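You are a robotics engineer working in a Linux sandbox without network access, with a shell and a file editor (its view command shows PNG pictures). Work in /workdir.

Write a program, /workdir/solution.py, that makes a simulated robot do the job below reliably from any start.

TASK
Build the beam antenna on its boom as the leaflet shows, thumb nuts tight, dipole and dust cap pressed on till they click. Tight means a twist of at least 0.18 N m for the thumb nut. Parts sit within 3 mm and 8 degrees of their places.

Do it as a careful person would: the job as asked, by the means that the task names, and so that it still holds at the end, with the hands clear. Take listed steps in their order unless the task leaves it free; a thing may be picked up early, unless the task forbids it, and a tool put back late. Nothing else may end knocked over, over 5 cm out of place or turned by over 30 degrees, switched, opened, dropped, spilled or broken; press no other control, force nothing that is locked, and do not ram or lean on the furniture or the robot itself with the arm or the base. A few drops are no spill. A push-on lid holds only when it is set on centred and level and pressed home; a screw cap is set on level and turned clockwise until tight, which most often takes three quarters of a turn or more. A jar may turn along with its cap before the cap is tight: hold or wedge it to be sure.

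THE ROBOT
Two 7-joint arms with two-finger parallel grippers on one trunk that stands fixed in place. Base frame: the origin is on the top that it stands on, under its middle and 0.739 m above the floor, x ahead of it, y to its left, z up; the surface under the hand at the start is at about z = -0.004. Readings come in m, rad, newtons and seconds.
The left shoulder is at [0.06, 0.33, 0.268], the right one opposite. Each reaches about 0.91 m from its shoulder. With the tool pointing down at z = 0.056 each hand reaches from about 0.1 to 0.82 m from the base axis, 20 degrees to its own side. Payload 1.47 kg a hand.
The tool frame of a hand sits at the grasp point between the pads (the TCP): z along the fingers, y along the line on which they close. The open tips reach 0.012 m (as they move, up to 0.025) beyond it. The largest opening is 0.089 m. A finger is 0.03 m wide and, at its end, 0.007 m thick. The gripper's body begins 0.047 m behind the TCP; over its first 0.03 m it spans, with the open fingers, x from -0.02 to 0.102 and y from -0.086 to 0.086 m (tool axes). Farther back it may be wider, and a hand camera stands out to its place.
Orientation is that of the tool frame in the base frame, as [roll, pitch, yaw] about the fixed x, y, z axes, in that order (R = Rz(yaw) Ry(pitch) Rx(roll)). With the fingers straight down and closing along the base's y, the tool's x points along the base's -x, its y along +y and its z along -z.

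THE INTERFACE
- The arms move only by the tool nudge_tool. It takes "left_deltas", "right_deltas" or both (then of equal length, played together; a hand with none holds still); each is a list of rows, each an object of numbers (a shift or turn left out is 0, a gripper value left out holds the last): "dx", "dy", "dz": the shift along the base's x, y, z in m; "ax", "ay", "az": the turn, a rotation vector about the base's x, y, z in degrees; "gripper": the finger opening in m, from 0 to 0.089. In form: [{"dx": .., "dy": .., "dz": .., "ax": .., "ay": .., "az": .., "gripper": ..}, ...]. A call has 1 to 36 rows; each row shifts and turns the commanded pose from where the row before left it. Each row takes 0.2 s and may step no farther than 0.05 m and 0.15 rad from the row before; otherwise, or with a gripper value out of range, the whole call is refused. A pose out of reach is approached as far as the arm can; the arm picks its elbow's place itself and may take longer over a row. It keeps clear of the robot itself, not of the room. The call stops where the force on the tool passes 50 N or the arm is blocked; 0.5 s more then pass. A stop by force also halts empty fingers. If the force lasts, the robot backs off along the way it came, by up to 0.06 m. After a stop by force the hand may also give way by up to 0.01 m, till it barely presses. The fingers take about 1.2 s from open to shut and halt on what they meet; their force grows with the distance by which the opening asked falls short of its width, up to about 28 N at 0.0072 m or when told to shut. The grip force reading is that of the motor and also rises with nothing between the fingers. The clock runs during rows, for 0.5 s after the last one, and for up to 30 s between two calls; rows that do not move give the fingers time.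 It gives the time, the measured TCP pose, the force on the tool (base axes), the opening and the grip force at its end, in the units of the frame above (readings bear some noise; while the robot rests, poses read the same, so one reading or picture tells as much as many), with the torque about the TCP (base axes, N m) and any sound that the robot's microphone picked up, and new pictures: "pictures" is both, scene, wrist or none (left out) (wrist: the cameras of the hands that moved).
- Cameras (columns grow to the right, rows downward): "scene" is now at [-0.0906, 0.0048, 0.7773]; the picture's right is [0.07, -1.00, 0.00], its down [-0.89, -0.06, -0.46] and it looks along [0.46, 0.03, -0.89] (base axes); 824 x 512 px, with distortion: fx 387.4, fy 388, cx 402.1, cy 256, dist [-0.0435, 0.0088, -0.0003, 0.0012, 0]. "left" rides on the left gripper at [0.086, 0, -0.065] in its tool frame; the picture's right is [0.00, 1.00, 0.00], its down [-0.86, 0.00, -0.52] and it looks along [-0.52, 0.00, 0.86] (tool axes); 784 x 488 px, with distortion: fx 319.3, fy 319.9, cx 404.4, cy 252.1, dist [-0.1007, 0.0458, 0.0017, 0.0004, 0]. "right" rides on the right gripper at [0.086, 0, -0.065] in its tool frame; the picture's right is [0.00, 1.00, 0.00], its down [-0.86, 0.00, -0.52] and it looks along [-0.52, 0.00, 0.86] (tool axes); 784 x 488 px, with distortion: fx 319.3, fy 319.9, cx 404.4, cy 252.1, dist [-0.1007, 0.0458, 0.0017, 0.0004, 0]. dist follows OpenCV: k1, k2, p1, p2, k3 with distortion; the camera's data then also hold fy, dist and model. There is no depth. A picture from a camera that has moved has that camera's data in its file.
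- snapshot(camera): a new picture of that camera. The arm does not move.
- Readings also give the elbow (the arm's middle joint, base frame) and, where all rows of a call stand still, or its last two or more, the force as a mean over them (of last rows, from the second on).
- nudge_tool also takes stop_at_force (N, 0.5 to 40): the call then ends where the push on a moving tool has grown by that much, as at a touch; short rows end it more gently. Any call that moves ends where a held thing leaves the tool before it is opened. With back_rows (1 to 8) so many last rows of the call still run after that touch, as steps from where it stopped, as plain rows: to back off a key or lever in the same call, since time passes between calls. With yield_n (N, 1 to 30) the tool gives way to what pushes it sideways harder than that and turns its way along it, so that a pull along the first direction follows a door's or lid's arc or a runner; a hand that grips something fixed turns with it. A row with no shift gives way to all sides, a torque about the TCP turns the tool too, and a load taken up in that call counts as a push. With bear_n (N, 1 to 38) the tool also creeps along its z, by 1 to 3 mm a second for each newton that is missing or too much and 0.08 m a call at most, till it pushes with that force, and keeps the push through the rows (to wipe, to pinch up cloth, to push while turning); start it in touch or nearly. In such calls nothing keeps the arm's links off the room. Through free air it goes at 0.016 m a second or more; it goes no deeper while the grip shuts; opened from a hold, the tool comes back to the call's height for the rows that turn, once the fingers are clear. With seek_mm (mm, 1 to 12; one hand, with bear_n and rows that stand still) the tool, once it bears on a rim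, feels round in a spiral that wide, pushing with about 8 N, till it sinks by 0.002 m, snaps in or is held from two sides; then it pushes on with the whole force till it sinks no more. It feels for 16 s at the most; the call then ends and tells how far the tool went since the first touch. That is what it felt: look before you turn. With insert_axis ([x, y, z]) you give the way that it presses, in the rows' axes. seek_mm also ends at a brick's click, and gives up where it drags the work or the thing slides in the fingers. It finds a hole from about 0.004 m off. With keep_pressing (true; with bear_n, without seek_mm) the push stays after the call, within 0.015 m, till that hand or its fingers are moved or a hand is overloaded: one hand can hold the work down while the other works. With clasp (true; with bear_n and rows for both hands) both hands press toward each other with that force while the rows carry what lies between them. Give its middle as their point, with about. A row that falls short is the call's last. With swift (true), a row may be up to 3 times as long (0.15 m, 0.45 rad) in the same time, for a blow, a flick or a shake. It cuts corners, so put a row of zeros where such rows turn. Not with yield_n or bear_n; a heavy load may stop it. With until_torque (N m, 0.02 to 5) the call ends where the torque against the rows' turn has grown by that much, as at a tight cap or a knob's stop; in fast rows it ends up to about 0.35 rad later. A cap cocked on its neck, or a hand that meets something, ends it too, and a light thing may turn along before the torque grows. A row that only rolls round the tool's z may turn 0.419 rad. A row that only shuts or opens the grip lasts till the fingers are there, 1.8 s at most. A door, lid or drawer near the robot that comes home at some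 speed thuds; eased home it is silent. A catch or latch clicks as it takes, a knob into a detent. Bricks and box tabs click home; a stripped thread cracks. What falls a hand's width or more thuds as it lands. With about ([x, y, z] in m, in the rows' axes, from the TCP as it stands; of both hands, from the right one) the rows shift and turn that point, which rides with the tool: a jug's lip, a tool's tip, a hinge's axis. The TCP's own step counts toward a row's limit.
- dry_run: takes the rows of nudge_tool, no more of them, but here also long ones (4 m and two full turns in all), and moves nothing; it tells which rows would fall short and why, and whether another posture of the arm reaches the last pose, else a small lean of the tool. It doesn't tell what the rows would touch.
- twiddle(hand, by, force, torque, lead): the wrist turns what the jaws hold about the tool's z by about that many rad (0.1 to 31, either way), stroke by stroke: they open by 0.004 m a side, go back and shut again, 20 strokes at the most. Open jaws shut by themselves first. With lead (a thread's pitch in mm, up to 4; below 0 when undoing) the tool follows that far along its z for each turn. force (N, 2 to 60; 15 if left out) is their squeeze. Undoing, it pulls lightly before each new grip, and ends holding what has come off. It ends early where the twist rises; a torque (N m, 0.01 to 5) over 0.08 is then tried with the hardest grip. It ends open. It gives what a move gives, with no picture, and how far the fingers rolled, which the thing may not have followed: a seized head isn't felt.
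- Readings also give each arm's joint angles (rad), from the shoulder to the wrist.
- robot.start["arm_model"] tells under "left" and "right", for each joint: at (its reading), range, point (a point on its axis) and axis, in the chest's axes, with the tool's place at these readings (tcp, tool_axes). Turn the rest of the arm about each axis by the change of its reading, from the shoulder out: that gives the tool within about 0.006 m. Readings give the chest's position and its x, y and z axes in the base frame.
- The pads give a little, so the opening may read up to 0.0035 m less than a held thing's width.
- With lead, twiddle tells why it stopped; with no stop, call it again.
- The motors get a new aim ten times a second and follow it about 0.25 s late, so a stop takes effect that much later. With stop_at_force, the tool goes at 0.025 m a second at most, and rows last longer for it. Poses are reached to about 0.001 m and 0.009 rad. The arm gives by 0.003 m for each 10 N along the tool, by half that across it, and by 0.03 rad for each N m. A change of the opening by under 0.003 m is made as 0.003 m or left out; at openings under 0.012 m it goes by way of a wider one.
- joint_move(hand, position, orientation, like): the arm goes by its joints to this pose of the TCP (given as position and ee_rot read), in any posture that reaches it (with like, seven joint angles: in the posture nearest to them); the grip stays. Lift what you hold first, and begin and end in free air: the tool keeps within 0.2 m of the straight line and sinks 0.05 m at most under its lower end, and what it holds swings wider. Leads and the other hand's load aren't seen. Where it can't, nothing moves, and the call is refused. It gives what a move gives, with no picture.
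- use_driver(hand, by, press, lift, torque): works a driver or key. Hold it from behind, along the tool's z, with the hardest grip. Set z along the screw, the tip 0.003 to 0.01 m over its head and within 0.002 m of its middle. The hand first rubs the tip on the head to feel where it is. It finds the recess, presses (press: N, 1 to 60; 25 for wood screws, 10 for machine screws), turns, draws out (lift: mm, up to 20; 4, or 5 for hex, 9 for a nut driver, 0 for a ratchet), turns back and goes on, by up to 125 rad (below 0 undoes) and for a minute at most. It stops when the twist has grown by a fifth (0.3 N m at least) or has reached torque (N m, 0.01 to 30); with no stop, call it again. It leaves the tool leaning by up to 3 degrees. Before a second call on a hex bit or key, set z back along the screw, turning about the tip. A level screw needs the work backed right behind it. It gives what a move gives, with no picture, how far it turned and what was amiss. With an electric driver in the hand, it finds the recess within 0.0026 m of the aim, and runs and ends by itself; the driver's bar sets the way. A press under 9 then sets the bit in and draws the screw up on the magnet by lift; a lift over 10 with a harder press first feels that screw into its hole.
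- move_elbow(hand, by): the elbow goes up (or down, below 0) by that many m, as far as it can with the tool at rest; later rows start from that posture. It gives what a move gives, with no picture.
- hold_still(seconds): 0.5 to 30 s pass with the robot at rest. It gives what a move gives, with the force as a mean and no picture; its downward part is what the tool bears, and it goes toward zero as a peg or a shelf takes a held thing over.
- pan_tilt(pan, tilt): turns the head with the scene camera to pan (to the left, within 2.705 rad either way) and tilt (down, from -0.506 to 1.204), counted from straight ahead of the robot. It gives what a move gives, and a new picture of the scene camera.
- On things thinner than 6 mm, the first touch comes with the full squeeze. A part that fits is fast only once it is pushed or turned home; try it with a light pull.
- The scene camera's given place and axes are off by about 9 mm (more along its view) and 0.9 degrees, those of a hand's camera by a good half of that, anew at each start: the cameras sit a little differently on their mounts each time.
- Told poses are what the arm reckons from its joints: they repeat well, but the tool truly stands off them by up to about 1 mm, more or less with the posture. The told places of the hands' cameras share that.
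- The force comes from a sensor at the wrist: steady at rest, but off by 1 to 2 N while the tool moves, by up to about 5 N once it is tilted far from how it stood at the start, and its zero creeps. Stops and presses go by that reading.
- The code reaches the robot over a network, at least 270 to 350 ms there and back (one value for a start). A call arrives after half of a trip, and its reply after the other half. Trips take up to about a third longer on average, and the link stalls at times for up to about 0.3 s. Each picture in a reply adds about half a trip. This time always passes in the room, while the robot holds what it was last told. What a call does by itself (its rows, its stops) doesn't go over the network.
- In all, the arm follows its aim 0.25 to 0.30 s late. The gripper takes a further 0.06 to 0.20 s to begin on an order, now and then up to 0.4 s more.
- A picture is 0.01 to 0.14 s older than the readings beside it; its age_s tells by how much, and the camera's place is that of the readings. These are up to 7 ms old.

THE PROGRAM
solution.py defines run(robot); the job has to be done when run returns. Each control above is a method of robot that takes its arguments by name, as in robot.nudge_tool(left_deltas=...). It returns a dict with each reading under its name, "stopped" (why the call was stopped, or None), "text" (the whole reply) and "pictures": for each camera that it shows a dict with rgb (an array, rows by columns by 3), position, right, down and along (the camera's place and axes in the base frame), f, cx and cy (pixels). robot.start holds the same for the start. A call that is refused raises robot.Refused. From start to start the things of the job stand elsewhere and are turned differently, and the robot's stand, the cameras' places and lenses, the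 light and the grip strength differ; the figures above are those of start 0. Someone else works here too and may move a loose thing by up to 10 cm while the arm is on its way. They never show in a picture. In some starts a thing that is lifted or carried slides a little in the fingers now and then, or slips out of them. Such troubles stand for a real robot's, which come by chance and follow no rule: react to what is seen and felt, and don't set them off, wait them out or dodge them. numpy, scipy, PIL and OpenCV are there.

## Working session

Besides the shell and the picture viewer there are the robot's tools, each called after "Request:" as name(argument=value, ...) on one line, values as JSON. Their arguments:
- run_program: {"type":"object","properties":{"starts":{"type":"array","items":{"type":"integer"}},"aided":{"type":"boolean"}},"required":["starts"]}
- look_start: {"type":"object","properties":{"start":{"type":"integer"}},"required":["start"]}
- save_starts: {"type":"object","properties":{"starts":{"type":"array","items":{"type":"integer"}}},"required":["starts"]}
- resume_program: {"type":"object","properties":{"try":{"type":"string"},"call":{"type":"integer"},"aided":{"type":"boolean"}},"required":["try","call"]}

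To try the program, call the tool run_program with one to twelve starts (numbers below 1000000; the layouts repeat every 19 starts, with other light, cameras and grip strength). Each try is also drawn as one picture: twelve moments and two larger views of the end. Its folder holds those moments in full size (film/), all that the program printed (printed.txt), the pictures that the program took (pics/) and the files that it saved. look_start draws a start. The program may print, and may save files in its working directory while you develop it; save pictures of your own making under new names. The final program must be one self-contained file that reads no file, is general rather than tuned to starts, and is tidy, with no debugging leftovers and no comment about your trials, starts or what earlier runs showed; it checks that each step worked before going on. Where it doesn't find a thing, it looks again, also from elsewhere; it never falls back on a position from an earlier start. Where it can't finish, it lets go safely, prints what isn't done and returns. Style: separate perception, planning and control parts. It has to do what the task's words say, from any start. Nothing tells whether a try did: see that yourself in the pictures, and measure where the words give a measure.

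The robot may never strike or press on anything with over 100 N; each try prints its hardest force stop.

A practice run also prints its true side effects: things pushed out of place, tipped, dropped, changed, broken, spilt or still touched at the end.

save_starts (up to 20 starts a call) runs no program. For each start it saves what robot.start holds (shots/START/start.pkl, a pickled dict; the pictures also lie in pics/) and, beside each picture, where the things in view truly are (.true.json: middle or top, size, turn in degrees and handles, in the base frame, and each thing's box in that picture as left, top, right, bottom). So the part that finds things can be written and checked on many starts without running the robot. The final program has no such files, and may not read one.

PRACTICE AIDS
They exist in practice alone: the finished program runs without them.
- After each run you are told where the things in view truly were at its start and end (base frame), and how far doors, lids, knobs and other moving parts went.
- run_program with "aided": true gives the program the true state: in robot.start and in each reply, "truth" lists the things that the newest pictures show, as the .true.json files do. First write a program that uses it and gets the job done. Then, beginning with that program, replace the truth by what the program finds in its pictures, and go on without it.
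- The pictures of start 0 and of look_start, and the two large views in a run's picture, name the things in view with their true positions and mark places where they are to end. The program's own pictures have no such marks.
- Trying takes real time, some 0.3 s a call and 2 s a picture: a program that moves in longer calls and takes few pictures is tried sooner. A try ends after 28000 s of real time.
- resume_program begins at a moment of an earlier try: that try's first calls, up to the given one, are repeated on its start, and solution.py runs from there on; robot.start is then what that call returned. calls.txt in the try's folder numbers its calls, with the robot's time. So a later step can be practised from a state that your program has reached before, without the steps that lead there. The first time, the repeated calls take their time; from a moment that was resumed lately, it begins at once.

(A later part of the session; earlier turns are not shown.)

```bash
cd /workdir && sed -n 331,520p src/f_plan.py; cat src/f_seats.py src/g_control.py
```

```text
        for posture, tool in zip(ends, self.arm.tools(ends)):
            outward = unit((tool[:3, 3] - self.arm.shoulder) * [1, 1, 0])
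            shifts = [-0.06 * tool[:3, 2], 0.06 * Z, 0.13 * Z, 0.22 * Z, 0.12 * (Z + outward), 0.12 * (Z - outward),
                      0.1 * (Z + X), 0.1 * (Z - X), 0.1 * (Z + Y), 0.1 * (Z - Y)]
            postures, good = self.arm.solve([shifted(tool, s) for s in shifts], [posture] * len(shifts))
            stops += list(postures[good])
            stops += [np.array([posture[0] + posture[2], -0.5, 0, 2.35, 0, 1.3, roll]) for roll in ends[:, 6]]
        stops += [np.array([0, lift, 0, 1.8 - lift, 0, 1.3, roll]) for lift in (-0.3, -0.8) for roll in ends[:, 6]]
        return stops

    def _route(self, stops, room):
        """The numbers of the stops on the shortest clear route from the first to the second, or None."""
        cost = np.abs((stops - stops[:, None]) * [1.5, 1.5, 1, 1, 1, 1, 0.5]).max(2) + 0.6
        frontier, reached = [(0.0, [0])], set()
        while frontier:
            frontier.sort(key=lambda f: -f[0] - cost[f[1][-1], 1] * (f[1][-1] != 1))
            spent, route = frontier.pop()
            if route[-1] in reached or (len(route) > 1 and not self._straight(*stops[route[-2:]], stops[:2], room)):
                continue
            if route[-1] == 1:
                return route
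            reached.add(route[-1])
            frontier += [(spent + cost[route[-1], i], route + [i]) for i in range(len(stops)) if i not in reached]
        return None

    def way(self, goal, room, trail):
        """Postures that lead to the goal with this much room around the arm, maybe back along a trail; or None."""
        stops = np.array(self._stops(np.array([self.posture, goal])) + trail)
        route = self._route(stops, room)
        return route and [leg for a, b in zip(route, route[1:]) for leg in self._legs(stops[a], stops[b])]


def ball_gap(a, a_radii, b, b_radii):
    """The least gap between two sets of balls, for each posture."""
    squares = (a * a).sum(2)[:, :, None] + (b * b).sum(2)[:, None] - 2 * a @ b.transpose(0, 2, 1)
    return (np.sqrt(np.maximum(squares, 0)) - a_radii[:, None] - b_radii).min((1, 2))


FROM_BELOW = 128 * DEG


class Grip:
    """A way to hold a part: the tool's pose in the part's axes, and the part's width there.

    The tool may come rolled about the part's y; the jaws then turn the part square as they shut.
    """

    def __init__(self, square, width, cost, roll=0.0):
        self.square, self.width, self.cost = square, width, cost
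        self.tool = pose(axes=turn(roll * Y)) @ square


def grips(kind, down):
    """Ways to take a part as it lies; down is given in its axes."""
    found = []

    def add(axes, tips, width, cost, give=4.5, rolls=(0,)):
        slant = angle_between(axes[:, 2], down)
        for shallow in np.linspace(0, 1, 4) if slant < 62 * DEG else ():
            tool = pose(tips - (tip_reach(width) + shallow * give * MM) * axes[:, 2], axes)
            total = cost + 0.5 * slant + abs(axes[:, 1] @ down) + 2 * shallow ** 2
            found.extend(Grip(tool, width, total + abs(roll) / 6, roll * DEG) for roll in rolls)

    for (closing, width), lean in itertools.product(kind.jaws, np.arange(-165, 181, 15) * DEG):
        axes = tool_axes(-Z, closing) @ turn(lean * Y)
        most = 7 if abs(lean) > FROM_BELOW else 9
        aside = np.clip(14 * np.sin(lean), -most, most) * MM * axes[:, 0]
        if lean == 0:
            add(axes, kind.tips * Z, width, 20 * width)
        elif abs(lean) > FROM_BELOW:
            add(axes, kind.shape.pieces[0].mean(0) + 3 * MM * axes[:, 2] + aside, width, 5 + 2 * (np.pi - abs(lean)))
        else:
            tips = min(-kind.tips + MM, 4 * MM) * axes[:, 2] + aside
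            add(axes, tips, width, 2.5 + abs(lean) + (0 if -50 * DEG < lean < 95 * DEG else 6))
    if kind.flat:
        thickness, reach = kind.flat
        for end, edge, lean, out in itertools.product((1, -1), (1, -1), (0, -15, -30), (56, 66, 48)):
            axes = tool_axes(edge * X, edge * end * Z) @ turn(lean * DEG * Y)
            tips = np.array([edge * reach, end * out, 0]) * MM
            add(axes, tips, thickness * MM, 6 - lean / 20 + abs(out - 58) / 10, reach + 2, (0, 10, -10))
    return found


def is_awkward(kind, cost):
    """Whether a grip costs so much that the part had better be slid elsewhere first."""
    return cost > (20 if kind.long else 9)


def squared(held, grip):
    """A part's pose in the hand once the shut jaws have centred it and turned it square to them."""
    pads = pose(0.018 * Z)
    held = pads @ pose(axes=align(held[:3, :3] @ grip.square[:3, 1], Y)) @ inverse(pads) @ held
    held[1, 3] = inverse(grip.square)[1, 3]
    return held


def free_slides(kind, place, bench):
    """Level shifts that a lying part can make without meeting anything, first those that give it most room."""
    points = apply(place, kind.shape.samples)
    points[:, 2] = np.maximum(points[:, 2], points[:, 2].min() + 4 * MM)
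    shifts = np.array([reach * bearing(heading(place[:3, 1]) + angle * DEG)
                       for reach in (0.03, 0.055, 0.085, 0.13) for angle in range(0, 360, 90 if kind.long else 30)])
    gaps = box_distance(bench.obstacles(), points + np.linspace(0, 1, 15)[:, None, None, None] * shifts[:, None]).min(2)
    merits = np.minimum(bench.free_room(points + shifts[:, None]), 0.03).mean(1) - 0.4 * length(shifts)
    return [shifts[i] for i in np.argsort(-merits) if gaps[:, i].min() >= np.clip(gaps[0, i], -2 * MM, MM)]


def shoving_poses(kind, place, way, on_top):
    """Tool poses, and their costs, with the shut fingers just behind a lying part, or else on top of it."""
    frame = np.array([way, np.cross(Z, way), Z])
    corners, middle = apply(place, kind.shape.corners) @ frame.T, frame @ place[:3, 3]
    low, high = corners.min(0), corners.max(0)
    balls = hand_balls(0)[-FINGER_BALLS:]
    tools, costs = [], []
    for spin, lean, roll in itertools.product(range(0, 360, 30 if on_top else 180), range(-70, 71, 10), range(-42, 43, 7)):
        axes = turn(spin * DEG * Z) @ turn(roll * DEG * Y) @ tool_axes(-Z, X) @ turn(lean * DEG * Y)
        middles = balls[:, :3] @ axes.T
        heights = middles[:, 2] - balls[:, 3]
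        x, y, _ = middle - middles[heights < heights.min() + (3 if on_top else 8) * MM].mean(0)
        if on_top:
            spots = [(x, y, high[2] + 1.5 * MM - heights.min())]
        else:
            front = (middles[:, 0] + balls[:, 3])[heights < heights.min() + high[2] - low[2]].max()
            spots = [(low[0] - 3 * MM - front, y + aside * MM, low[2] + 4 * MM - heights.min()) for aside in (0, 5, -5)]
        tools += [pose(frame.T @ spot, frame.T @ axes) for spot in spots]
        costs += [abs(lean) / 15 + abs(roll) / 25 + abs(spot[1] - y) / (3 * MM) for spot in spots]
    return tools, costs


def laying_poses(kind, held, opening, bench, near):
    """Poses near a point, with their costs, in which a held part can be let go; upright and with no drop is best."""
    found = []
    axis = Y if kind.long else held[1, :3]
    balls = hand_balls(opening)
    middles = apply(inverse(held), balls[:, :3])
    spots = bench.free_spots(kind.shape.radius + (0 if kind.long else 0.04), near)
    for tilt, cost in ((0, 0), (12, 0.5), (-12, 0.5), (24, 1.5), (-24, 1.5), (90, 5), (-90, 5), (180, 6)):
        tilted = turn(tilt * DEG * axis)
        under = -(kind.shape.corners @ tilted[2]).min()
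        drop = max(0, (balls[:, 3] - middles @ tilted[2]).max() - under)
        if tilted[2] @ held[2, :3] < -0.4 and drop < 0.015:
            found += [(pose(spot + (under + drop + 4 * MM) * Z, bench.frame[:3, :3] @ turn(angle * DEG * Z) @ tilted),
                       cost + drop / (5 * MM)) for spot in spots for angle in range(0, 360, 45)]
    rooms = bench.free_room(np.array([apply(place, kind.shape.samples) for place, _ in found])).min(1) if found else []
    return [(place, cost + 30 * max(0.035 - room, 0)) for (place, cost), room in zip(found, rooms) if room > 0.01]


def taking_grips(kind, held, width):
    """Ways for the other hand to take a part that is held by its flat end, or from below."""
    giver = inverse(held)
    if kind.long and abs(held[1, 2]) > 0.5:
        return [min((g for g in grips(kind, -Z) if g.tool[1, 0] * giver[1, 3] < 0), key=lambda g: g.cost)]
    if kind.long:
        return [min((g for g in grips(kind, edge) if g.tool[1, 3] * giver[1, 0] < -0.02), key=lambda g: g.cost)
                for edge in (X, -X)]
    # The fingers come aslant, so that just their corners go in between the jaws that hold the part.
    reached = apply(giver, [[x, 0, tip_reach(width)] for x in (-0.013, 0.013)])[:, 2].max()
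    corner = max(reached - width / 2 + 3.5 * MM, -4.5 * MM) * Z
    found = []
    for closing in np.outer((1, -1), unit(np.cross(Z, giver[:3, 1]))):
        across = max(kind.jaws, key=lambda jaws: jaws[0] @ closing)[1]
        axes = tool_axes(-Z, closing) @ turn(45 * DEG * Y)
        found.append(Grip(pose(corner - axes @ [-0.015, 0, tip_reach(across)], axes), across, 0))
    return found


def meetings(options, held, boom, toward):
    """Where two hands can both hold a part: the taker's grip, its tool's pose, the giver's, and a cost."""
    found = []
    for grip, swing, slant, roll in itertools.product(options, (0, -25, 25, -50, 50), (30, 45, 60, 75), range(4)):
        outward = bearing(toward + swing * DEG)
        back = np.sin(slant * DEG) * outward + np.cos(slant * DEG) * Z
        taker = pose(axes=tool_axes(-back, np.cross(Z, outward)) @ turn(roll * np.pi / 2 * Z))
        giver = taker @ inverse(grip.tool) @ inverse(held)
        cost = abs(swing) / 100 + (slant * DEG) ** 2 + angle_between(giver[:3, 2], -Z) ** 2
        for along, across, height in itertools.product((0, -0.08, 0.08), (-0.1, -0.04, 0.03), (0.17, 0.22, 0.28)):
            place = apply(boom, [0, across, height]) * [1, 0, 1] + along * Y
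            if giver[2, 2] < 0.1:
                found.append((grip, shifted(taker, place), shifted(giver, place), cost + 5 * height))
    return found


class Seat:
    """Where a part belongs, in the boom's axes.

    Measured up from there, entry is where the part first meets its mate, rest is where it may be let go,
    and deepest is how far the hand follows it down.
    """

    def __init__(self, kind, along, height, entry, rest, deepest):
        self.kind, self.place = kind, pose(np.array([along, 0, height]) * MM)
        self.entry, self.rest, self.deepest = entry * MM, rest * MM, deepest * MM
        self.name = f"{kind.name} {along + 194} mm from the red end"


SEATS = ([Seat(SADDLES, x, 73.7, 26, 6, 3.8) for x in STUD_PLACES]
         + [Seat(kind, x, 84, 16, 5.5, 5.4) for kind, x in zip(ELEMENTS, STUD_PLACES)]
         + [Seat(NUTS, x, 95, 8, 6, 3.5) for x in STUD_PLACES]
         + [Seat(DIPOLES, SOCKET_PLACE, 95, 9, 2, -4), Seat(CAPS, SOCKET_PLACE, 111.9, 9.6, 1, -4)])


class HoleSearch:
    """Keeps the odds of where a hole lies, as level offsets of the tool from its first aim."""

    def __init__(self, sight):
        self.spots = np.mgrid[-22:23, -22:23].reshape(2, -1).T * 0.2 * MM
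        self.aims = np.mgrid[-4:5, -4:5].reshape(2, -1).T * MM
        along = self.spots @ unit(sight[:2])
        self.odds = (1 + (length(self.spots) ** 2 - 0.6 * along ** 2) / (1.2 * MM) ** 2) ** -2.5

    def missed(self, aim, at, push):
        """The part stood up at this offset; on a bevel, the push points toward the hole."""
        toward = self.spots - at
        far = length(toward)
        slant = np.clip(length(push[:2]) / max(push[2], 1) - 0.35, 0, 0.4) / 0.4
        self.odds *= np.where(far < 0.7 * MM, 0.03, np.where(far < 1.1 * MM, 0.5, 1))
        self.odds *= np.where(length(self.spots - aim) < 0.6 * MM, 0.5, 1)
        self.odds *= 1 + 12 * slant * (far < 1.8 * MM) * (unit(toward) @ unit(push[:2]) > 0.5)

    def next_aim(self):
        return self.aims[((length(self.aims[:, None] - self.spots) < 0.8 * MM) @ self.odds).argmax()]


# ======================================================================
# Control
# ======================================================================

WIDE_OPEN = 0.089


class Trouble(Exception):
    """A step did not work out; it may be tried again."""


class Link:
    """The line to the robot, which keeps its newest readings and the sounds that it has heard."""

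    def __init__(self, robot):
        self.robot, self.readings, self.sounds = robot, dict(robot.start), ""

    def call(self, name, **arguments):
        try:
            reply = getattr(self.robot, name)(**arguments)
        except self.robot.Refused as refusal:
            raise Trouble(f"{name} was refused: {refusal}") from refusal
        self.readings.update(reply)
        self.sounds += str(reply.get("heard", ""))
        return reply

    def picture(self, camera):
        return self.call("snapshot", camera=camera)["pictures"][camera]


class Hand:
    """One arm with its gripper and camera."""

    def __init__(self, link, side):
        self.link, self.side = link, side
        self.arm = Arm(link.readings["arm_model"][side], np.array(link.readings["chest position"]))
        self.told_camera = inverse(self.pose) @ View(link.readings["pictures"][side]).told
        self.mount = np.eye(4)
        self.other = self.bench = self.boom = None
        self.kind = self.held = self.width = None
        self.setbacks = 0
        self.trail = []

    def read(self, name):
        return np.array(self.link.readings[f"{self.side}_{name}"], float)

    @property
    def pose(self):
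        return pose(self.read("position"), Rotation.from_euler("xyz", self.read("ee_rot")).as_matrix())

    @property
    def posture(self):
        return self.read("joint angles")

    @property
    def opening(self):
        return float(self.read("opening"))

    @property
    def camera(self):
        return self.told_camera @ self.mount

    @property
    def part(self):
        """Where the held part is."""
        return self.pose @ self.held

    def has_lost_part(self):
        return self.kind is not None and self.opening < max(self.width - 5 * MM, 0.3 * self.width)

    def holds_by_end(self):
        """Whether the jaws lie on the flat faces of a long part."""
        return self.kind.long and abs(self.held[1, 2]) > 0.5

    def holds_from_below(self):
        return angle_between(self.held[:3, 2], -Z) > FROM_BELOW

    def holds_well(self, lean=38 * DEG):
        """Whether the part is held from above, with at most this lean, and by more than its rim."""
        top = self.kind.shape.pieces[0][:, 2].max()
        depth = tip_reach(self.width) - apply(self.held, top * Z)[2]
        return angle_between(self.held[:3, 2], -Z) < lean and depth > 0.4 * (top - self.kind.tips)

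    def load_balls(self):
        if self.kind is None:
            return np.zeros((0, 4))
        points = apply(self.held, self.kind.shape.samples)
        return np.c_[points, np.zeros(len(points))]

    def balls(self, posture=None, with_fingers=True):
        on_tool = hand_balls(self.opening)
        on_tool = np.r_[on_tool, self.load_balls()] if with_fingers else on_tool[:-FINGER_BALLS]
        middles, radii, _ = self.arm.balls(self.posture if posture is None else posture, on_tool)
        return middles[0], radii

    def planner(self, opening=None, other_balls=None):
        """For the hand as it is, or for the empty hand with that opening."""
        load = self.load_balls()[:None if opening is None else 0]
        return Planner(self.arm, self.bench, self.posture, self.opening if opening is None else opening,
                       load, other_balls or self.other.balls(), self.setbacks)

    def view(self, depth=np.inf):
        """A picture from the resting hand, with the robot's own parts up to that depth marked as covered."""
        self.link.call("hold_still", seconds=0.5)
        view = View(self.link.picture(self.side), self.mount)
        fingers = [corners * MM for corners, _ in finger_pieces(self.opening)]
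        view.blocked = view.silhouette(fingers, self.pose, 4)
        middles, radii = self.balls()
        view.cover(middles[:18], radii[:18])
        middles, radii = self.other.balls()
        view.cover(middles, radii * (length(middles - view.eye) < depth))
        return view

    def nudge(self, rows, **options):
        return self.link.call("nudge_tool", **{self.side + "_deltas": rows}, **options)

    @staticmethod
    def rows(shift, twist=np.zeros(3), step=0.02):
        count = int(min(32, max(1, np.ceil(length(shift) / step), np.ceil(length(twist) / 0.1))))
        values = np.r_[shift, np.asarray(twist) / DEG] / count
        return [dict(zip(("dx", "dy", "dz", "ax", "ay", "az"), values.tolist()))] * count

    def offset(self, goal):
        now = self.pose
        return goal[:3, 3] - now[:3, 3], turn_vector(goal[:3, :3] @ now[:3, :3].T)

    def move(self, goal, step=0.02, **options):
        """Straight to a pose of the tool."""
        return self.nudge(self.rows(*self.offset(goal), step), **options)

    def shift(self, by, step=0.02, **options):
        return self.nudge(self.rows(by, step=step), **options)

    def spin_part(self, angle):
        """Turns the held part about its own upright axis."""
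        self.nudge(self.rows(np.zeros(3), angle * Z), about=(self.part - self.pose)[:3, 3].tolist())

    def settle(self, goal):
        """To a nearby pose, as closely as the arm's steps of a millimetre and half a degree allow."""
        for _ in range(4):
            shift, twist = self.offset(goal)
            if np.abs(shift).max() < 0.62 * MM and np.abs(twist).max() < 0.4 * DEG:
                return
            self.nudge(self.rows(np.round(shift / MM) * MM, np.round(2 * twist / DEG) * DEG / 2, 0.01) + [{}] * 2)

    def feel(self, shift=np.zeros(3)):
        """Makes a small slow shift and gives the force on the tool at rest after it."""
        self.nudge(self.rows(shift, step=2 * MM) + [{}] * 2)
        return self.read("mean force")

    def touch_down(self, depth):
        """Sinks by at most this depth, until the tool bears lightly."""
        free = self.feel()
        for _ in range(round(depth / MM)):
            if (self.feel(-MM * Z) - free)[2] > 3:
                return

    def ease(self, free, push, allowed=2.5):
        """Gives way to a sideways push; free is the force reading out of touch. Gives the push that is left."""
        for _ in range(3):
            if length(push[:2]) < allowed:
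                break
            push = self.feel(np.round(0.9 * unit(push * [1, 1, 0])) * MM) - free
        return push

    def approach(self, goal):
        """Straight to a pose, giving up at a touch."""
        stopped = self.move(goal, 5 * MM, stop_at_force=6)["stopped"]
        if stopped:
            raise Trouble(f"the {self.side} hand stopped: {stopped}")
        self.settle(goal)

    def grip(self, opening):
        return self.nudge([{"gripper": float(np.clip(opening, 0, WIDE_OPEN))}])

    def release(self, opening):
        if self.grip(opening)["stopped"]:
            self.grip(opening)
        self.kind = self.held = self.width = None

    def travel(self, goals):
        """By the joints to the first of these postures that has a clear way."""
        for room, goal in itertools.product((0.025, 0.014, 0.006, 0.07), goals[:3]):
            if np.abs(goal - self.posture).max() < 0.003:
                return
            way = self.planner().way(goal, room, self.trail)
            if way is not None and all(self._joint_move(posture) for posture in way):
                return
        raise Trouble(f"the {self.side} arm has no clear way")

    def _joint_move(self, posture, splits=2):
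        """Whether the arm got there; a move that is refused is tried again in halves."""
        tool = self.arm.tools(posture)[0]
        self.trail = self.trail[-4:] + [self.posture, posture]
        try:
            reply = self.link.call("joint_move", hand=self.side, position=tool[:3, 3].tolist(), like=posture.tolist(),
                                   orientation=Rotation.from_matrix(tool[:3, :3]).as_euler("xyz").tolist())
        except Trouble:
            halves = (self.posture + posture) / 2, posture
            return splits > 0 and all(self._joint_move(half, splits - 1) for half in halves)
        if reply["stopped"]:
            raise Trouble(f"the {self.side} arm stopped: {reply['stopped']}")
        return True

    def parked(self):
        """A posture out to the arm's own side, clear of the work."""
        return np.array([np.sign(self.arm.shoulder[1]) * self.arm.axes[0, 2] * 0.9, -0.7, 0, 2.4, 0, 1.44, 0])

    def park(self):
        if np.abs(self.parked() - self.posture)[:6].max() > 0.15:
            self.travel([np.r_[self.parked()[:6], np.clip(self.posture[6], -1.5, 1.5)]])
```

```bash
cd /workdir && sed -n 1,380p src/h_job.py
```

```text
# ======================================================================
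# The job
# ======================================================================

class Scout:
    """Takes the cameras where they are needed, and keeps the bench's record."""

    def __init__(self, link, hands):
        self.link, self.hands = link, hands
        self.bench = None
        self.head_mount = np.eye(4)

    def head_view(self, picture):
        view = View(picture, self.head_mount)
        for hand in self.hands:
            view.cover(*hand.balls())
        return view

    def head_views(self):
        for pan in (0, -0.5, 0.5):
            self.link.call("pan_tilt", pan=pan, tilt=1.08)
            self.link.call("hold_still", seconds=0.5)
            yield self.head_view(self.link.picture("scene"))

    def set_up(self):
        """Finds the boom and the furniture, measures the hand cameras' mounts, and surveys the bench."""
        for view in itertools.chain([self.head_view(self.link.readings["pictures"]["scene"])], self.head_views()):
            boom = find_boom(view)
            if boom is not None:
                break
        else:
            raise Trouble("the boom was not found")
        self.bench = Bench(levelled(boom), [hand.arm.shoulder for hand in self.hands])
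        self._find_furniture(view)
        for hand in self.hands:
            hand.bench = self.bench
        for hand in self.hands:
            hand.other.park()
            self._calibrate(hand)
            self.bench.frame = self.bench.boom = hand.boom
            level_on_boom(view, hand.boom)
            self._find_furniture(view)
            self.sweep(hand)
        self.head_mount = inverse(view.told) @ view.pose

    def _find_furniture(self, view):
        boom = self.bench.boom
        self.bench.leaflet = find_flat(view, LEAFLET, boom @ pose([-0.02, 0.24, 0]), (0.15, 0.15))
        self.bench.board = find_flat(view, BOARD, boom @ pose([0.33, 0.02, 0]), (0.12, 0.12))

    def _calibrate(self, hand):
        target = apply(self.bench.boom, 0.05 * Z)
        outward = heading(target - hand.arm.shoulder)
        views, tools = [], []
        for around, lean, distance in ((-135, 10, 0.24), (-60, 0, 0.22), (0, 25, 0.26), (60, 5, 0.2), (135, 15, 0.24),
                                       (90, 20, 0.3), (30, 10, 0.3), (-30, 10, 0.3), (-90, 20, 0.3)):
            postures = hand.planner().looks_from(target, hand.camera, outward + around * DEG, lean * DEG, distance)
            with contextlib.suppress(Trouble):
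                hand.travel(postures)
                views.append(hand.view())
                tools.append(hand.pose)
            if len(views) >= 5:
                guess, _ = max((scan(view, BOOM, self.bench.boom, (0.03, 0.03), 3 * MM, 3 * DEG, DEG)
                                for view in views[-5:]), key=lambda found: found[1])
                hand.mount, hand.boom = calibrate(views, tools, hand.opening, guess)
                if support(views, BOOM, hand.boom) > 0.55:
                    return
        raise Trouble(f"the {hand.side} camera does not show the boom clearly")

    def look(self, hand, postures):
        hand.travel(postures)
        top = TopView(hand.view(), self.bench)
        self.bench.note(top)
        return top

    def sweep(self, hand, targets=((0.08, -0.14), (0.12, 0.12), (0.4, 0.14), (0.4, -0.12))):
        """Looks over the hand's own half of the bench."""
        side = -np.sign(hand.arm.shoulder[1])
        for x, y in targets:
            with contextlib.suppress(Trouble):
                self.look(hand, hand.planner().overviews(apply(self.bench.frame, [side * x, y, 0]), hand.camera))

    def ready(self, hand):
        hand.other.park()
        if hand.kind is None and hand.opening < WIDE_OPEN - 4 * MM:
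            hand.grip(WIDE_OPEN)

    def _searches(self):
        """Looks ever farther afield."""
        yield
        for view in self.head_views():
            self.bench.note(TopView(view, self.bench))
            yield
        for targets in (((0.05, -0.12), (0.25, 0), (0.05, 0.1)), ((0.42, 0.22), (0.45, -0.05), (0.45, -0.3), (0.15, -0.3))):
            for hand in self.hands:
                self.ready(hand)
                self.sweep(hand, targets)
                yield

    def locate(self, kind):
        """Finds a loose part; gives the hand that is near it, its pose and that hand's views of it."""
        empty = []
        for round_, _ in enumerate(self._searches()):
            for _ in range(4):
                likely = [s for s in self.bench.loose if s.kind is kind and s.votes > 0.8 - 0.11 * round_
                          and not any(s.is_at(kind, place) for place in empty)]
                if not likely:
                    break
                spot = max(likely, key=lambda s: s.votes).place
                hand = min(self.hands, key=lambda h: length(h.arm.shoulder - spot[:3, 3]))
                found = self.examine(hand, kind, spot)
                if found:
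                    self._note_rack(spot, found[1])
                    return hand, *found
                self.bench.loose = [s for s in self.bench.loose if not s.is_at(kind, spot)]
                empty.append(spot)
        raise Trouble(f"no loose {kind.name} was found")

    def _note_rack(self, spot, views):
        around = self.bench.frame @ pose([-0.35, 0, 0], turn(10 * DEG * Z))
        if length(spot[:3, 3] - around[:3, 3]) < 0.3:
            rack, merit = find_rack(views, around)
            if merit > 0.28:
                self.bench.rack = rack

    def examine(self, hand, kind, spot):
        """The pose of the part near a spot, seen from two sides, and those views; None if there is none."""
        self.ready(hand)
        distances = (0.23, 0.28) if kind.long else (0.17, 0.21, 0.26)
        eyes, seen = [], []
        for _ in range(6):
            postures = hand.planner().looks(spot[:3, 3], 0.025, hand.camera, distances, eyes)
            if not postures or len(eyes) > len(seen) + 1:
                break
            top = self.look(hand, postures)
            eyes.append(top.view.eye)
            near = [(length(place[:2, 3] - spot[:2, 3]), suits, place) for place, suits in top.spots(kind)]
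            far, _, place = min(near, key=lambda n: n[0] - 0.1 * n[1], default=(np.inf, 0, None))
            if far > 0.15:
                continue
            if far > (0.06 if kind.long else 0.025):
                eyes, seen = eyes[-1:] if far < 0.06 else [], []
            spot = place
            if far < 0.06:
                seen.append((top.view, spot[:3, 3]))
            if len(seen) > 1:
                views, points = zip(*seen[-2:])
                middle = meeting_point(views, points, spot[:3, 3])
                place, merit = identify(views, kind, pose(middle, spot[:3, :3]), self.bench)
                least = min(support([view], kind.shape, place) for view in views)
                if merit > max(0.75 - 0.06 * len(seen), 0.48) and least > 0.3:
                    return place, list(views)
        return None

    def look_again(self, hand, kind, place, views):
        """The part's pose with one more view, which must not show that it has gone from where it lay."""
        views.append(hand.view(length(place[:3, 3] - (hand.pose @ hand.camera)[:3, 3])))
        if len(edge_votes(views[-1:], kind.shape, place)) < 25:
            return place
        if best_fit(views[-1:], kind.shape, [place], leeway(1, 1.5), (7, 5, 3, 2))[1] > 0.28:
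            return refine(views, kind.shape, place)
        if hand.other.kind:
            return place
        self.bench.note(TopView(views[-1], self.bench))
        raise Trouble(f"the {kind.name} has been moved")

    def _boom_view(self, hand, view, mask_built):
        parts = [(seat.kind, hand.boom @ seat.place) for seat in self.bench.built if mask_built]
        for kind, place in parts + ([(hand.kind, hand.part)] if hand.kind else []):
            view.blocked |= view.silhouette(kind.shape.pieces, place, 4)
        return view

    def boom_in(self, hand, view, seat):
        """The boom as this close view has it; None if it is no longer where it was."""
        boom, merit = follow_boom([self._boom_view(hand, view, True)], hand.boom, 0)
        shift = step_between(hand.boom @ seat.place, boom @ seat.place)[:3]
        return boom if merit > 0.35 and length(shift) < 2.5 * MM else None

    def find_boom_again(self, hand):
        views = []
        for _ in range(4):
            eyes = [view.eye for view in views]
            hand.travel(hand.planner().looks(apply(hand.boom, 0.13 * Z), 0.01, hand.camera, (0.24, 0.3), eyes))
            views.append(self._boom_view(hand, hand.view(), False))
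            boom, merit = follow_boom(views[-3:], hand.boom, 0.12)
            if len(views) > 1 and merit > 0.4:
                hand.other.boom = boom @ inverse(hand.boom) @ hand.other.boom
                hand.boom = self.bench.boom = boom
                return
        raise Trouble("the boom was not found again")

    def on_seat(self, hand, seat):
        """How far above its seat the part stands, seen from where the hand is; None if it does not show there."""
        place = hand.boom @ seat.place
        guesses = [shifted(place, height * Z) for height in np.arange(0, seat.rest + 3 * MM, 2 * MM)]
        found, merit = best_fit([hand.view()], seat.kind.shape, guesses, leeway((0.2, 0.2, 2), (0.3, 0.3, 2)), (6, 4, 3, 2, 2))
        return found[2, 3] - place[2, 3] if merit > 0.3 else None

    def near_seat(self, hand, seat):
        """The pose of a part on or near its seat, seen from two sides, and those views; None if there is none."""
        self.ready(hand)
        place, views = hand.boom @ seat.place, []
        for _ in range(2):
            target = place[:3, 3] + 0.01 * Z
            hand.travel(hand.planner().looks(target, 0, hand.camera, (0.2, 0.25), [view.eye for view in views]))
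            views.append(hand.view())
        guesses = [place @ pose(height * Z, turn(angle * DEG * Z))
                   for height in np.arange(0, seat.entry + MM, 4 * MM) for angle in (0, -6, 6, -15, 15)]
        found, merit = best_fit(views, seat.kind.shape, guesses, leeway((1, 1, 3), 4), (7, 5, 3, 2, 2))
        return (found, views) if merit > 0.3 else None


class Handler:
    """Picks parts up, passes them from hand to hand and lays them down."""

    def __init__(self, scout):
        self.scout, self.bench = scout, scout.bench

    def fetch(self, kind, shunned=None):
        """Finds such a part and picks it up with the hand that gets at it best, unless that is shunned; gives the hand."""
        hand, place, views = self.scout.locate(kind)
        self.bench.forget(kind, place)
        cost, other_cost = self._plan(hand, kind, place)[0], np.inf
        if cost > 2.5 or hand is shunned:
            other_cost = self._plan(hand.other, kind, place, hand.balls(hand.parked()))[0]
        hemmed_in = min(cost, other_cost) == np.inf or len(self.bench.failed_grips) > 2
        if hemmed_in or is_awkward(kind, min(cost, other_cost)):
            if any(self._shove(one, kind, place, on_top) for on_top in (False, True) for one in (hand, hand.other)):
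                raise Trouble(f"the {kind.name} had to be slid into the open")
        if hemmed_in:
            self.bench.doubt_around(place)
        if other_cost + 5 * (hand.other is shunned) < cost + 5 * (hand is shunned) - 1:
            hand = hand.other
            place, views = self.scout.examine(hand, kind, place) or (place, views)
        self.pick(hand, kind, place, views)
        return hand

    def _plan_shove(self, hand, kind, place, on_top):
        """A shift after which the hand can grip the part, the tool's pose before it and the posture to start from."""
        parked, room = hand.other.balls(hand.other.parked()), 0.5 * MM
        planner = hand.planner(0, parked)
        for shift in free_slides(kind, place, self.bench):
            if is_awkward(kind, self._plan(hand, kind, shifted(place, shift), parked)[0]):
                continue
            tools, costs = shoving_poses(kind, place, unit(shift), on_top)
            for _, i, posture in planner.ranked(tools, costs, room)[:40]:
                back = -0.06 * tools[i][:3, 2]
                start, end = planner.backed_off(posture, back, room), planner.backed_off(posture, shift, room)
                if start is not None and end is not None and planner.backed_off(end, back, room) is not None:
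                    return shift, tools[i], start
        return None

    def _shove(self, hand, kind, place, on_top):
        """Slides a hemmed-in part along with the shut fingers, from behind or by its top; gives whether there is a way."""
        plan = self._plan_shove(hand, kind, place, on_top)
        if plan is None:
            return False
        shift, tool, start = plan
        self.bench.expect(kind, place)
        hand.other.park()
        hand.grip(0)
        hand.travel([start])
        hand.approach(tool)
        if on_top:
            hand.touch_down(6 * MM)
        goal = shifted(hand.pose, shift)
        for _ in range(4):
            if not hand.move(goal, 3 * MM, stop_at_force=5)["stopped"]:
                break
        self.bench.forget(kind, place)
        self.bench.expect(kind, shifted(place, -hand.offset(tool)[0]))
        self.bench.failed_grips = []
        hand.shift(-0.06 * tool[:3, 2], 5 * MM, stop_at_force=8)
        return True

    @staticmethod
    def _plan(hand, kind, place, other_balls=None):
        """The cost of the best grip; and that grip, the opening before it and the posture to start from, or None."""
        options, found = grips(kind, -place[2, :3]), []
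        for (spare, extra), width in itertools.product(((16, 0), (10, 1)), {grip.width for grip in options}):
            some = [grip for grip in options if grip.width == width]
            planner = hand.planner(width + spare * MM, other_balls)
            costs = [grip.cost + extra + hand.bench.distrust(place @ grip.tool) for grip in some]
            ranked = planner.ranked([place @ grip.tool for grip in some], costs, 1.2 * MM)
            found += [(cost, some[i], width + spare * MM, posture, planner) for cost, i, posture in ranked[:20]]
        for cost, grip, opening, posture, planner in sorted(found, key=lambda f: f[0]):
            start = planner.backed_off(posture, -0.05 * (place @ grip.tool)[:3, 2], 1.2 * MM)
            if start is not None:
                return cost, (grip, opening, start)
        return np.inf, None

    def pick(self, hand, kind, place, views):
        self.bench.forget(kind, place)
        try:
            _, plan = self._plan(hand, kind, place)
            if plan is None:
                raise Trouble(f"no grip on the {kind.name} is in reach")
            above = self._take(hand, kind, place, views, *plan)
        except Trouble:
            self.bench.expect(kind, place)
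            raise
        hand.shift(4 * MM * Z)
        aside = hand.planner().sidestep(hand.offset(above)[0])
        if aside.any():
            hand.shift(aside, 5 * MM, stop_at_force=6)
        hand.move(shifted(above, aside), 5 * MM, stop_at_force=8)
        self.inspect(hand)

    def _take(self, hand, kind, place, views, grip, opening, start):
        """Goes in from the start posture and shuts the jaws on the part; gives the pose that it came from."""
        self.bench.failed_grips.append(place @ grip.tool)
        hand.grip(opening)
        hand.travel([start])
        above = hand.pose
        try:
            place = self.scout.look_again(hand, kind, place, views)
            if hand.move(place @ grip.tool, 5 * MM, stop_at_force=4)["stopped"]:
                raise Trouble(f"the hand met something beside the {kind.name}")
            hand.settle(place @ grip.tool)
            if length(hand.offset(place @ grip.tool)[0]) > 3 * MM:
                raise Trouble(f"the hand does not get to the {kind.name}")
            place = self.scout.look_again(hand, kind, place, views)
            if length(hand.offset(place @ grip.tool)[0]) > 1.5 * MM:
                hand.settle(place @ grip.tool)
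            held = squared(inverse(hand.pose) @ place, grip)
            hand.grip(grip.width - 10 * MM)
            if abs(hand.opening - grip.width) > 2.5 * MM:
                hand.grip(opening)
                raise Trouble(f"the fingers missed the {kind.name}")
        except Trouble:
            hand.move(above)
            raise
        hand.kind, hand.held, hand.width = kind, held, grip.width
        self.bench.failed_grips = []
        return above

    @staticmethod
    def inspect(hand, least=0.0):
        """Finds how the part now sits in the hand, which has to show at least so clearly; gives the view."""
        view = hand.view()
        if hand.has_lost_part():
            raise Trouble(f"the {hand.kind.name} slipped out of the fingers")
        if not hand.holds_by_end():
            hand.held, merit = find_in_hand(view, hand.kind.shape, hand.pose, hand.held)
            if merit < least:
                raise Trouble(f"the {hand.kind.name} has shifted in the fingers")
        return view

    @staticmethod
    def _plan_meeting(giver):
        """The giver's posture, and the other hand's grip, its opening before it and its posture to start from."""
        taker = giver.other
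        options = taking_grips(giver.kind, giver.held, giver.width)
        opening = options[0].width + 20 * MM
        toward = heading(taker.arm.shoulder - giver.arm.shoulder)
        chosen, taking, giving, costs = zip(*meetings(options, giver.held, giver.boom, toward))
        alone = taker.planner(opening, giver.balls(giver.parked()))
        taker_costs = {i: cost for cost, i, _ in reversed(alone.ranked(taking, costs, 0.02))}
        both = [(cost + taker_costs[i] - costs[i], i, posture)
                for cost, i, posture in giver.planner().ranked(giving, costs, 0.02) if i in taker_costs]
        for _, i, posture in sorted(both, key=lambda b: b[0])[:40]:
            planner = taker.planner(opening, giver.balls(posture, with_fingers=False))
            for _, _, there in planner.ranked([taking[i]], [0], 0.02):
                start = planner.backed_off(there, -0.06 * taking[i][:3, 2], 0.02)
                if start is not None:
                    return posture, chosen[i], opening, start
        raise Trouble("the hands cannot meet")

    def pass_on(self, giver):
        """Lets the other hand take the part from another side; gives that hand."""
        taker = giver.other
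        taker.park()
        posture, *plan = self._plan_meeting(giver)
        giver.travel([posture])
        self.inspect(giver)
        self._take(taker, giver.kind, giver.part, [], *plan)
        giver.release(giver.width + 14 * MM)
        giver.shift(giver.pose[:3, :3] @ [0.02, 0, -0.06], 0.01)
```

```bash
cd /workdir && sed -n 381,720p src/h_job.py; for d in runs/031*; do tail -1 $d/printed.txt | cut -c1-100; grep -c "The antenna is built" $d/printed.txt; done
```

```text
        giver.park()
        self.inspect(taker)
        return taker

    def put_down(self, hand, for_other=False):
        """Lays the held part on a free spot of the bench, as nearly upright as the grip allows."""
        kind, opening = hand.kind, hand.width + 10 * MM
        near = hand.arm.shoulder * [1, 0 if for_other else 0.4, 0] + 0.2 * X
        options = laying_poses(kind, hand.held, opening, self.bench, near)
        planner = hand.planner(opening)
        tools = [place @ inverse(hand.held) for place, _ in options]
        for _, i, posture in planner.ranked(tools, [cost for _, cost in options], 3 * MM)[:40] if options else ():
            start = planner.backed_off(posture, 0.05 * Z, 3 * MM)
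            if start is not None:
                break
        else:
            raise Trouble(f"there is no place to lay the {kind.name} down")
        hand.travel([start])
        hand.move(shifted(tools[i], 6 * MM * Z), 3 * MM, stop_at_force=4)
        hand.move(shifted(tools[i], -8 * MM * Z), MM, stop_at_force=3)
        hand.release(opening)
        hand.shift(-0.02 * tools[i][:3, 2] + 0.03 * Z, 0.01)
        self.bench.expect(kind, options[i][0])


class Fitter:
    """Sets held parts on the boom and makes them fast."""

    def __init__(self, scout, handler):
        self.scout, self.handler, self.link = scout, handler, scout.link

    @staticmethod
    def _stances(hand, tools, opening, rise):
        """Ranked postures from which the tool can go straight down to one of the poses."""
        planner = hand.planner(opening)
        ranked = planner.ranked(tools, np.zeros(len(tools)), -0.5 * MM)[:6]
        starts = [planner.backed_off(posture, rise * Z, -MM) for _, _, posture in ranked]
        return [start for start in starts if start is not None]

    def stances(self, hand, seat):
        """Postures from which the part, as it is held, can be lowered onto its seat."""
        tools = [shifted(hand.boom @ place @ inverse(hand.held), seat.rest * Z) for place in seat.kind.alikes(seat.place)]
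        return self._stances(hand, tools, hand.width + 4 * MM, seat.entry - seat.rest + 0.03)

    def _present(self, hand, seat, stances):
        """Brings the held part just short of its mate; gives the seat's height."""
        hand.travel(stances)
        place = min(seat.kind.alikes(seat.place), key=lambda p: length(step_between(hand.boom @ p, hand.part)[3:]))
        hand.approach(shifted(hand.boom @ place @ inverse(hand.held), (seat.entry + 16 * MM) * Z))
        seen = self.scout.boom_in(hand, self.handler.inspect(hand, 0.15), seat)
        if seen is None:
            hand.shift(0.04 * Z)
            self.scout.find_boom_again(hand)
            raise Trouble("the boom has been moved")
        goal = stepped(hand.boom, step_between(hand.boom, seen) / 2) @ place
        hand.approach(shifted(goal @ inverse(hand.held), (seat.entry + 4 * MM) * Z))
        return goal[2, 3]

    @staticmethod
    def _dab(hand, free, floor):
        """Goes down until the part bears or is at the floor's height; gives the push and the way gone."""
        push, sunk = np.zeros(3), 0
        while push[2] < 3.5 and hand.part[2, 3] > floor:
            push, sunk = hand.feel(-2 * MM * Z) - free, sunk + 2 * MM
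            if hand.has_lost_part() or sunk > 0.03:
                raise Trouble(f"the {hand.kind.name} does not go down")
        return push, sunk

    @staticmethod
    def _held_back(hand, free, way):
        """Goes up by the way, unless a light pull shows that the part has caught; gives whether it has."""
        return any((hand.feel(2 * MM * Z) - free)[2] < -3.2 for _ in range(round(way / (2 * MM))))

    def _find_hole(self, hand, seat, height, free):
        """Dabs the part on its mate, here and there, until it sinks in; gives the push on it.

        A nut is turned a little at each dab, and counts as in only once its thread has caught.
        """
        start, aim, threaded = hand.pose, np.zeros(2), seat.kind is NUTS
        search = HoleSearch(hand.part[:3, 3] - (start @ hand.camera)[:3, 3])
        outward = unit((start[:3, 3] - hand.arm.shoulder) * [1, 1, 0])
        floor = height + seat.entry - (8 if threaded else 4.5) * MM
        for _ in range(20):
            push, sunk = self._dab(hand, free, floor)
            if hand.part[2, 3] <= floor and not threaded:
                return push
            at = hand.pose[:2, 3] - start[:2, 3]
            if threaded:
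                hand.spin_part(-22 * DEG)
            if self._held_back(hand, free, max(sunk, 6 * MM)):
                return self._dab(hand, free, floor)[0]
            if threaded:
                hand.spin_part(22 * DEG)
            search.missed(aim, at, push + 0.3 * push[2] * outward)
            before, aim = aim, search.next_aim()
            hand.feel(np.r_[aim - before, 0])
        raise Trouble(f"the {seat.name} does not find its mate")

    def set_on(self, hand, seat, stances):
        """Lowers the held part onto its mate until it bears, and lets go; a push fit is first pressed in the grip."""
        height = self._present(hand, seat, stances)
        free = hand.feel()
        self.link.sounds = ""
        push = self._find_hole(hand, seat, height, free)
        if seat.kind is not NUTS:
            push = self._lower(hand, free, push, height + seat.deepest)
            if hand.part[2, 3] > height + seat.rest + 4 * MM:
                raise Trouble(f"the {seat.name} does not go down")
        if seat.kind in PUSH_FITS:
            push = self._press(hand, free, push, 36 if seat.kind.long else 26, hand.pose[2, 3] - 2 * MM)
        self._relax(hand, free, push)
        hand.release(hand.width + 12 * MM)

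    @staticmethod
    def _lower(hand, free, push, floor):
        """Lets the part down along its mate until it bears or is at the floor's height; gives the push on it."""
        hand.ease(free, push)
        if hand.part[2, 3] > floor + 8 * MM:
            hand.shift((floor + 4 * MM - hand.part[2, 3]) * Z, 2 * MM, stop_at_force=6)
        push = hand.ease(free, hand.feel() - free)
        for _ in range(12):
            if push[2] > 3 or hand.part[2, 3] < floor:
                break
            step = MM if hand.part[2, 3] < floor + MM else 2 * MM
            push = hand.ease(free, hand.feel(-step * Z) - free, 3)
        return push

    def clicked(self):
        """Whether the part has been heard to go home more often than to come off."""
        heard = self.link.sounds.count
        return heard("snap") + heard("click") > heard("pop")

    def _press(self, hand, free, push, most, floor):
        """Presses harder and harder until there is a click, the push is at its most or the tool at the floor."""
        for _ in range(25):
            if self.clicked() or push[2] > most or hand.pose[2, 3] < floor:
                break
            push = hand.feel(-2 * MM * Z) - free
            push = hand.ease(free, push, 3.5 + 0.1 * push[2])
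        return push

    @staticmethod
    def _relax(hand, free, push):
        for _ in range(14):
            if push[2] < 4:
                break
            push = hand.ease(free, hand.feel((2 if push[2] > 8 else 1) * MM * Z) - free, 4)

    def _go_over(self, hand, seat, tips, opening, rise):
        """Sets the empty hand upright over a seat, with the finger tips this far above the part's place."""
        reach = tip_reach(min(opening, 0.03)) + tips
        now = hand.pose
        upright = pose(apply(hand.boom @ seat.place, reach * Z), align(now[:3, 2], -Z) @ now[:3, :3])
        shift, twist = hand.offset(upright)
        if length(shift[:2]) > 5 * MM or length(twist) > 5 * DEG or abs(hand.opening - opening) > 5 * MM:
            hand.shift(-0.04 * now[:3, 2], 0.01)
            hand.grip(opening)
            tools = [pose(upright[:3, 3], downward(azimuth * DEG)) for azimuth in range(0, 360, 30)]
            hand.travel(self._stances(hand, tools, opening, rise))
            upright = pose(upright[:3, 3], levelled(hand.pose)[:3, :3])
        if length(hand.offset(upright)[0]) > 3 * MM:
            hand.approach(upright)
        hand.settle(upright)

    def press_home(self, hand, seat):
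        """Presses on the part's top with the shut fingers until it clicks."""
        top = seat.kind.shape.corners[:, 2].max()
        self._go_over(hand, seat, top + seat.rest + 5 * MM, 0, 0.02)
        free = hand.feel()
        push = self._press(hand, free, np.zeros(3), 42, hand.pose[2, 3] - seat.rest - 9 * MM)
        self._relax(hand, free, push)
        hand.shift(0.01 * Z)
        hand.grip(0.05)

    def screw_down(self, hand, seat):
        """Turns a nut down its stud until the twist is well over what counts as tight."""
        torque = 0.26
        for _ in range(7):
            height = self.scout.on_seat(hand, seat)
            if height is None:
                raise Trouble(f"the {seat.name} does not show on its stud")
            self._go_over(hand, seat, max(height, 0) + NUTS.tips + MM, 38 * MM, 0.03)
            stopped = self.link.call("twiddle", hand=hand.side, by=31, force=15, torque=torque, lead=1.0)["stopped"]
            if stopped and "torque asked" in stopped:
                return
            if stopped:
                torque = max(torque - 0.02, 0.21)
        raise Trouble(f"the {seat.name} does not get tight")

    def fasten(self, hand, seat):
        if seat.kind is NUTS:
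            self.screw_down(hand, seat)
        elif seat.kind in PUSH_FITS and not self.clicked():
            self.press_home(hand, seat)
        hand.shift(-0.045 * hand.pose[:3, 2], 0.01)
        if seat.kind in PUSH_FITS and not self.clicked():
            raise Trouble(f"the {seat.name} did not click")


class Job:
    """Goes through the leaflet's steps, and tries each again where something has gone wrong."""

    def __init__(self, robot):
        self.link = Link(robot)
        self.hands = left, right = Hand(self.link, "left"), Hand(self.link, "right")
        left.other, right.other = right, left
        self.scout = Scout(self.link, self.hands)
        self.handler = self.fitter = None

    def set_up(self):
        self.scout.set_up()
        self.handler = Handler(self.scout)
        self.fitter = Fitter(self.scout, self.handler)

    def _holder(self):
        return next((hand for hand in self.hands if hand.kind), None)

    def _hold_ready(self, seat):
        """Gets the part into a hand that can set it on its seat; gives that hand and its postures for it."""
        shunned = None
        for _ in range(7):
            hand = self._holder() or self.handler.fetch(seat.kind, shunned)
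            while hand.holds_by_end() or hand.holds_from_below():
                hand = self.handler.pass_on(hand)
            stances = hand.holds_well() and self.fitter.stances(hand, seat)
            if stances:
                return hand, stances
            if hand.holds_well(8 * DEG):
                shunned = hand
            self.handler.put_down(hand, for_other=hand is shunned)
        raise Trouble(f"the {seat.kind.name} cannot be brought upright to its seat")

    def _sits(self, hand, seat, slack):
        """Whether the part stands at most so far over its seat. One that sits askew is picked up again."""
        height = self.scout.on_seat(hand, seat)
        if height is not None and height < slack:
            return True
        found = self.scout.near_seat(hand, seat)
        if found is None:
            return False
        off = step_between(hand.boom @ seat.place, found[0])
        if off[2] < slack and length(off[3:5 if seat.kind.spins == 0 else 6]) < 7 * DEG:
            return True
        if seat.kind is not NUTS:
            self.handler.pick(hand, seat.kind, *found)
        return False

    def build(self, seat):
        setter, mishaps, troubles = None, 0, []
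        for attempt in range(16):
            for hand in self.hands:
                hand.setbacks = attempt
            try:
                if mishaps >= 2 and self._holder():
                    mishaps = 0
                    self.handler.put_down(self._holder())
                    setter = None
                if setter is None or self._holder() or not self._sits(setter, seat, seat.entry + 2 * MM):
                    setter, stances = self._hold_ready(seat)
                    self.fitter.set_on(setter, seat, stances)
                self.fitter.fasten(setter, seat)
                if self._sits(setter, seat, 2.5 * MM):
                    self.scout.bench.built.append(seat)
                    return
            except Trouble as trouble:
                self._recover()
                troubles.append(str(trouble))
                if troubles.count(troubles[-1]) > 4:
                    raise
                print(f"{trouble}; trying again")
                mishaps = mishaps + 1 if self._holder() else 0
        raise Trouble(f"the {seat.name} could not be fitted")

    def _note_loss(self, hand):
        """If the hand has lost its part, notes where that may have fallen."""
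        if hand.has_lost_part():
            self.scout.bench.expect(hand.kind, pose([*hand.part[:2, 3], self.scout.bench.level + 0.01]))
            hand.release(hand.width + 8 * MM)

    def _recover(self):
        """Takes the hands off whatever they are near."""
        self.link.call("hold_still", seconds=1)
        for hand in self.hands:
            self._note_loss(hand)
            hand.shift(hand.planner().retreat(), 4 * MM, stop_at_force=8)
            self._note_loss(hand)

    def _let_go(self, hand):
        """Lays the held part down; where no free spot is in reach, on whatever is under the parked hand."""
        for attempt in range(3):
            hand.setbacks = attempt
            with contextlib.suppress(Trouble):
                self._recover()
                if hand.kind:
                    self.handler.put_down(hand)
                return
        hand.park()
        hand.shift((self.scout.bench.level - hand.pose[2, 3]) * Z, 0.01, stop_at_force=3)
        hand.release(hand.width + 10 * MM)
        hand.shift(0.05 * Z)

    def finish(self):
        """Lays down what is still held, and takes the hands away from the work."""
        for hand in self.hands:
            with contextlib.suppress(Trouble):
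                if hand.kind:
                    self._let_go(hand)
            with contextlib.suppress(Trouble):
                hand.park()


def run(robot):
    job = Job(robot)
    left_to_do = list(SEATS)
    try:
        job.set_up()
        for seat in SEATS:
            job.build(seat)
            left_to_do.remove(seat)
    except Trouble as trouble:
        print(f"Stopped: {trouble}.")
    if job.scout.bench:
        job.finish()
    print("Not done: " + ", ".join(seat.name for seat in left_to_do) if left_to_do else "The antenna is built.")
                                                                                                    
0
                                                                                                    
0
                                                                                                    
0
                                                                                                    
0
                                                                                                    
0
                                                                                                    
0
                                                                                                    
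0
                                                                                                    
0
                                                                                                    
0
                                                                                                    
0
                                                                                                    
0
                                                                                                    
0
```

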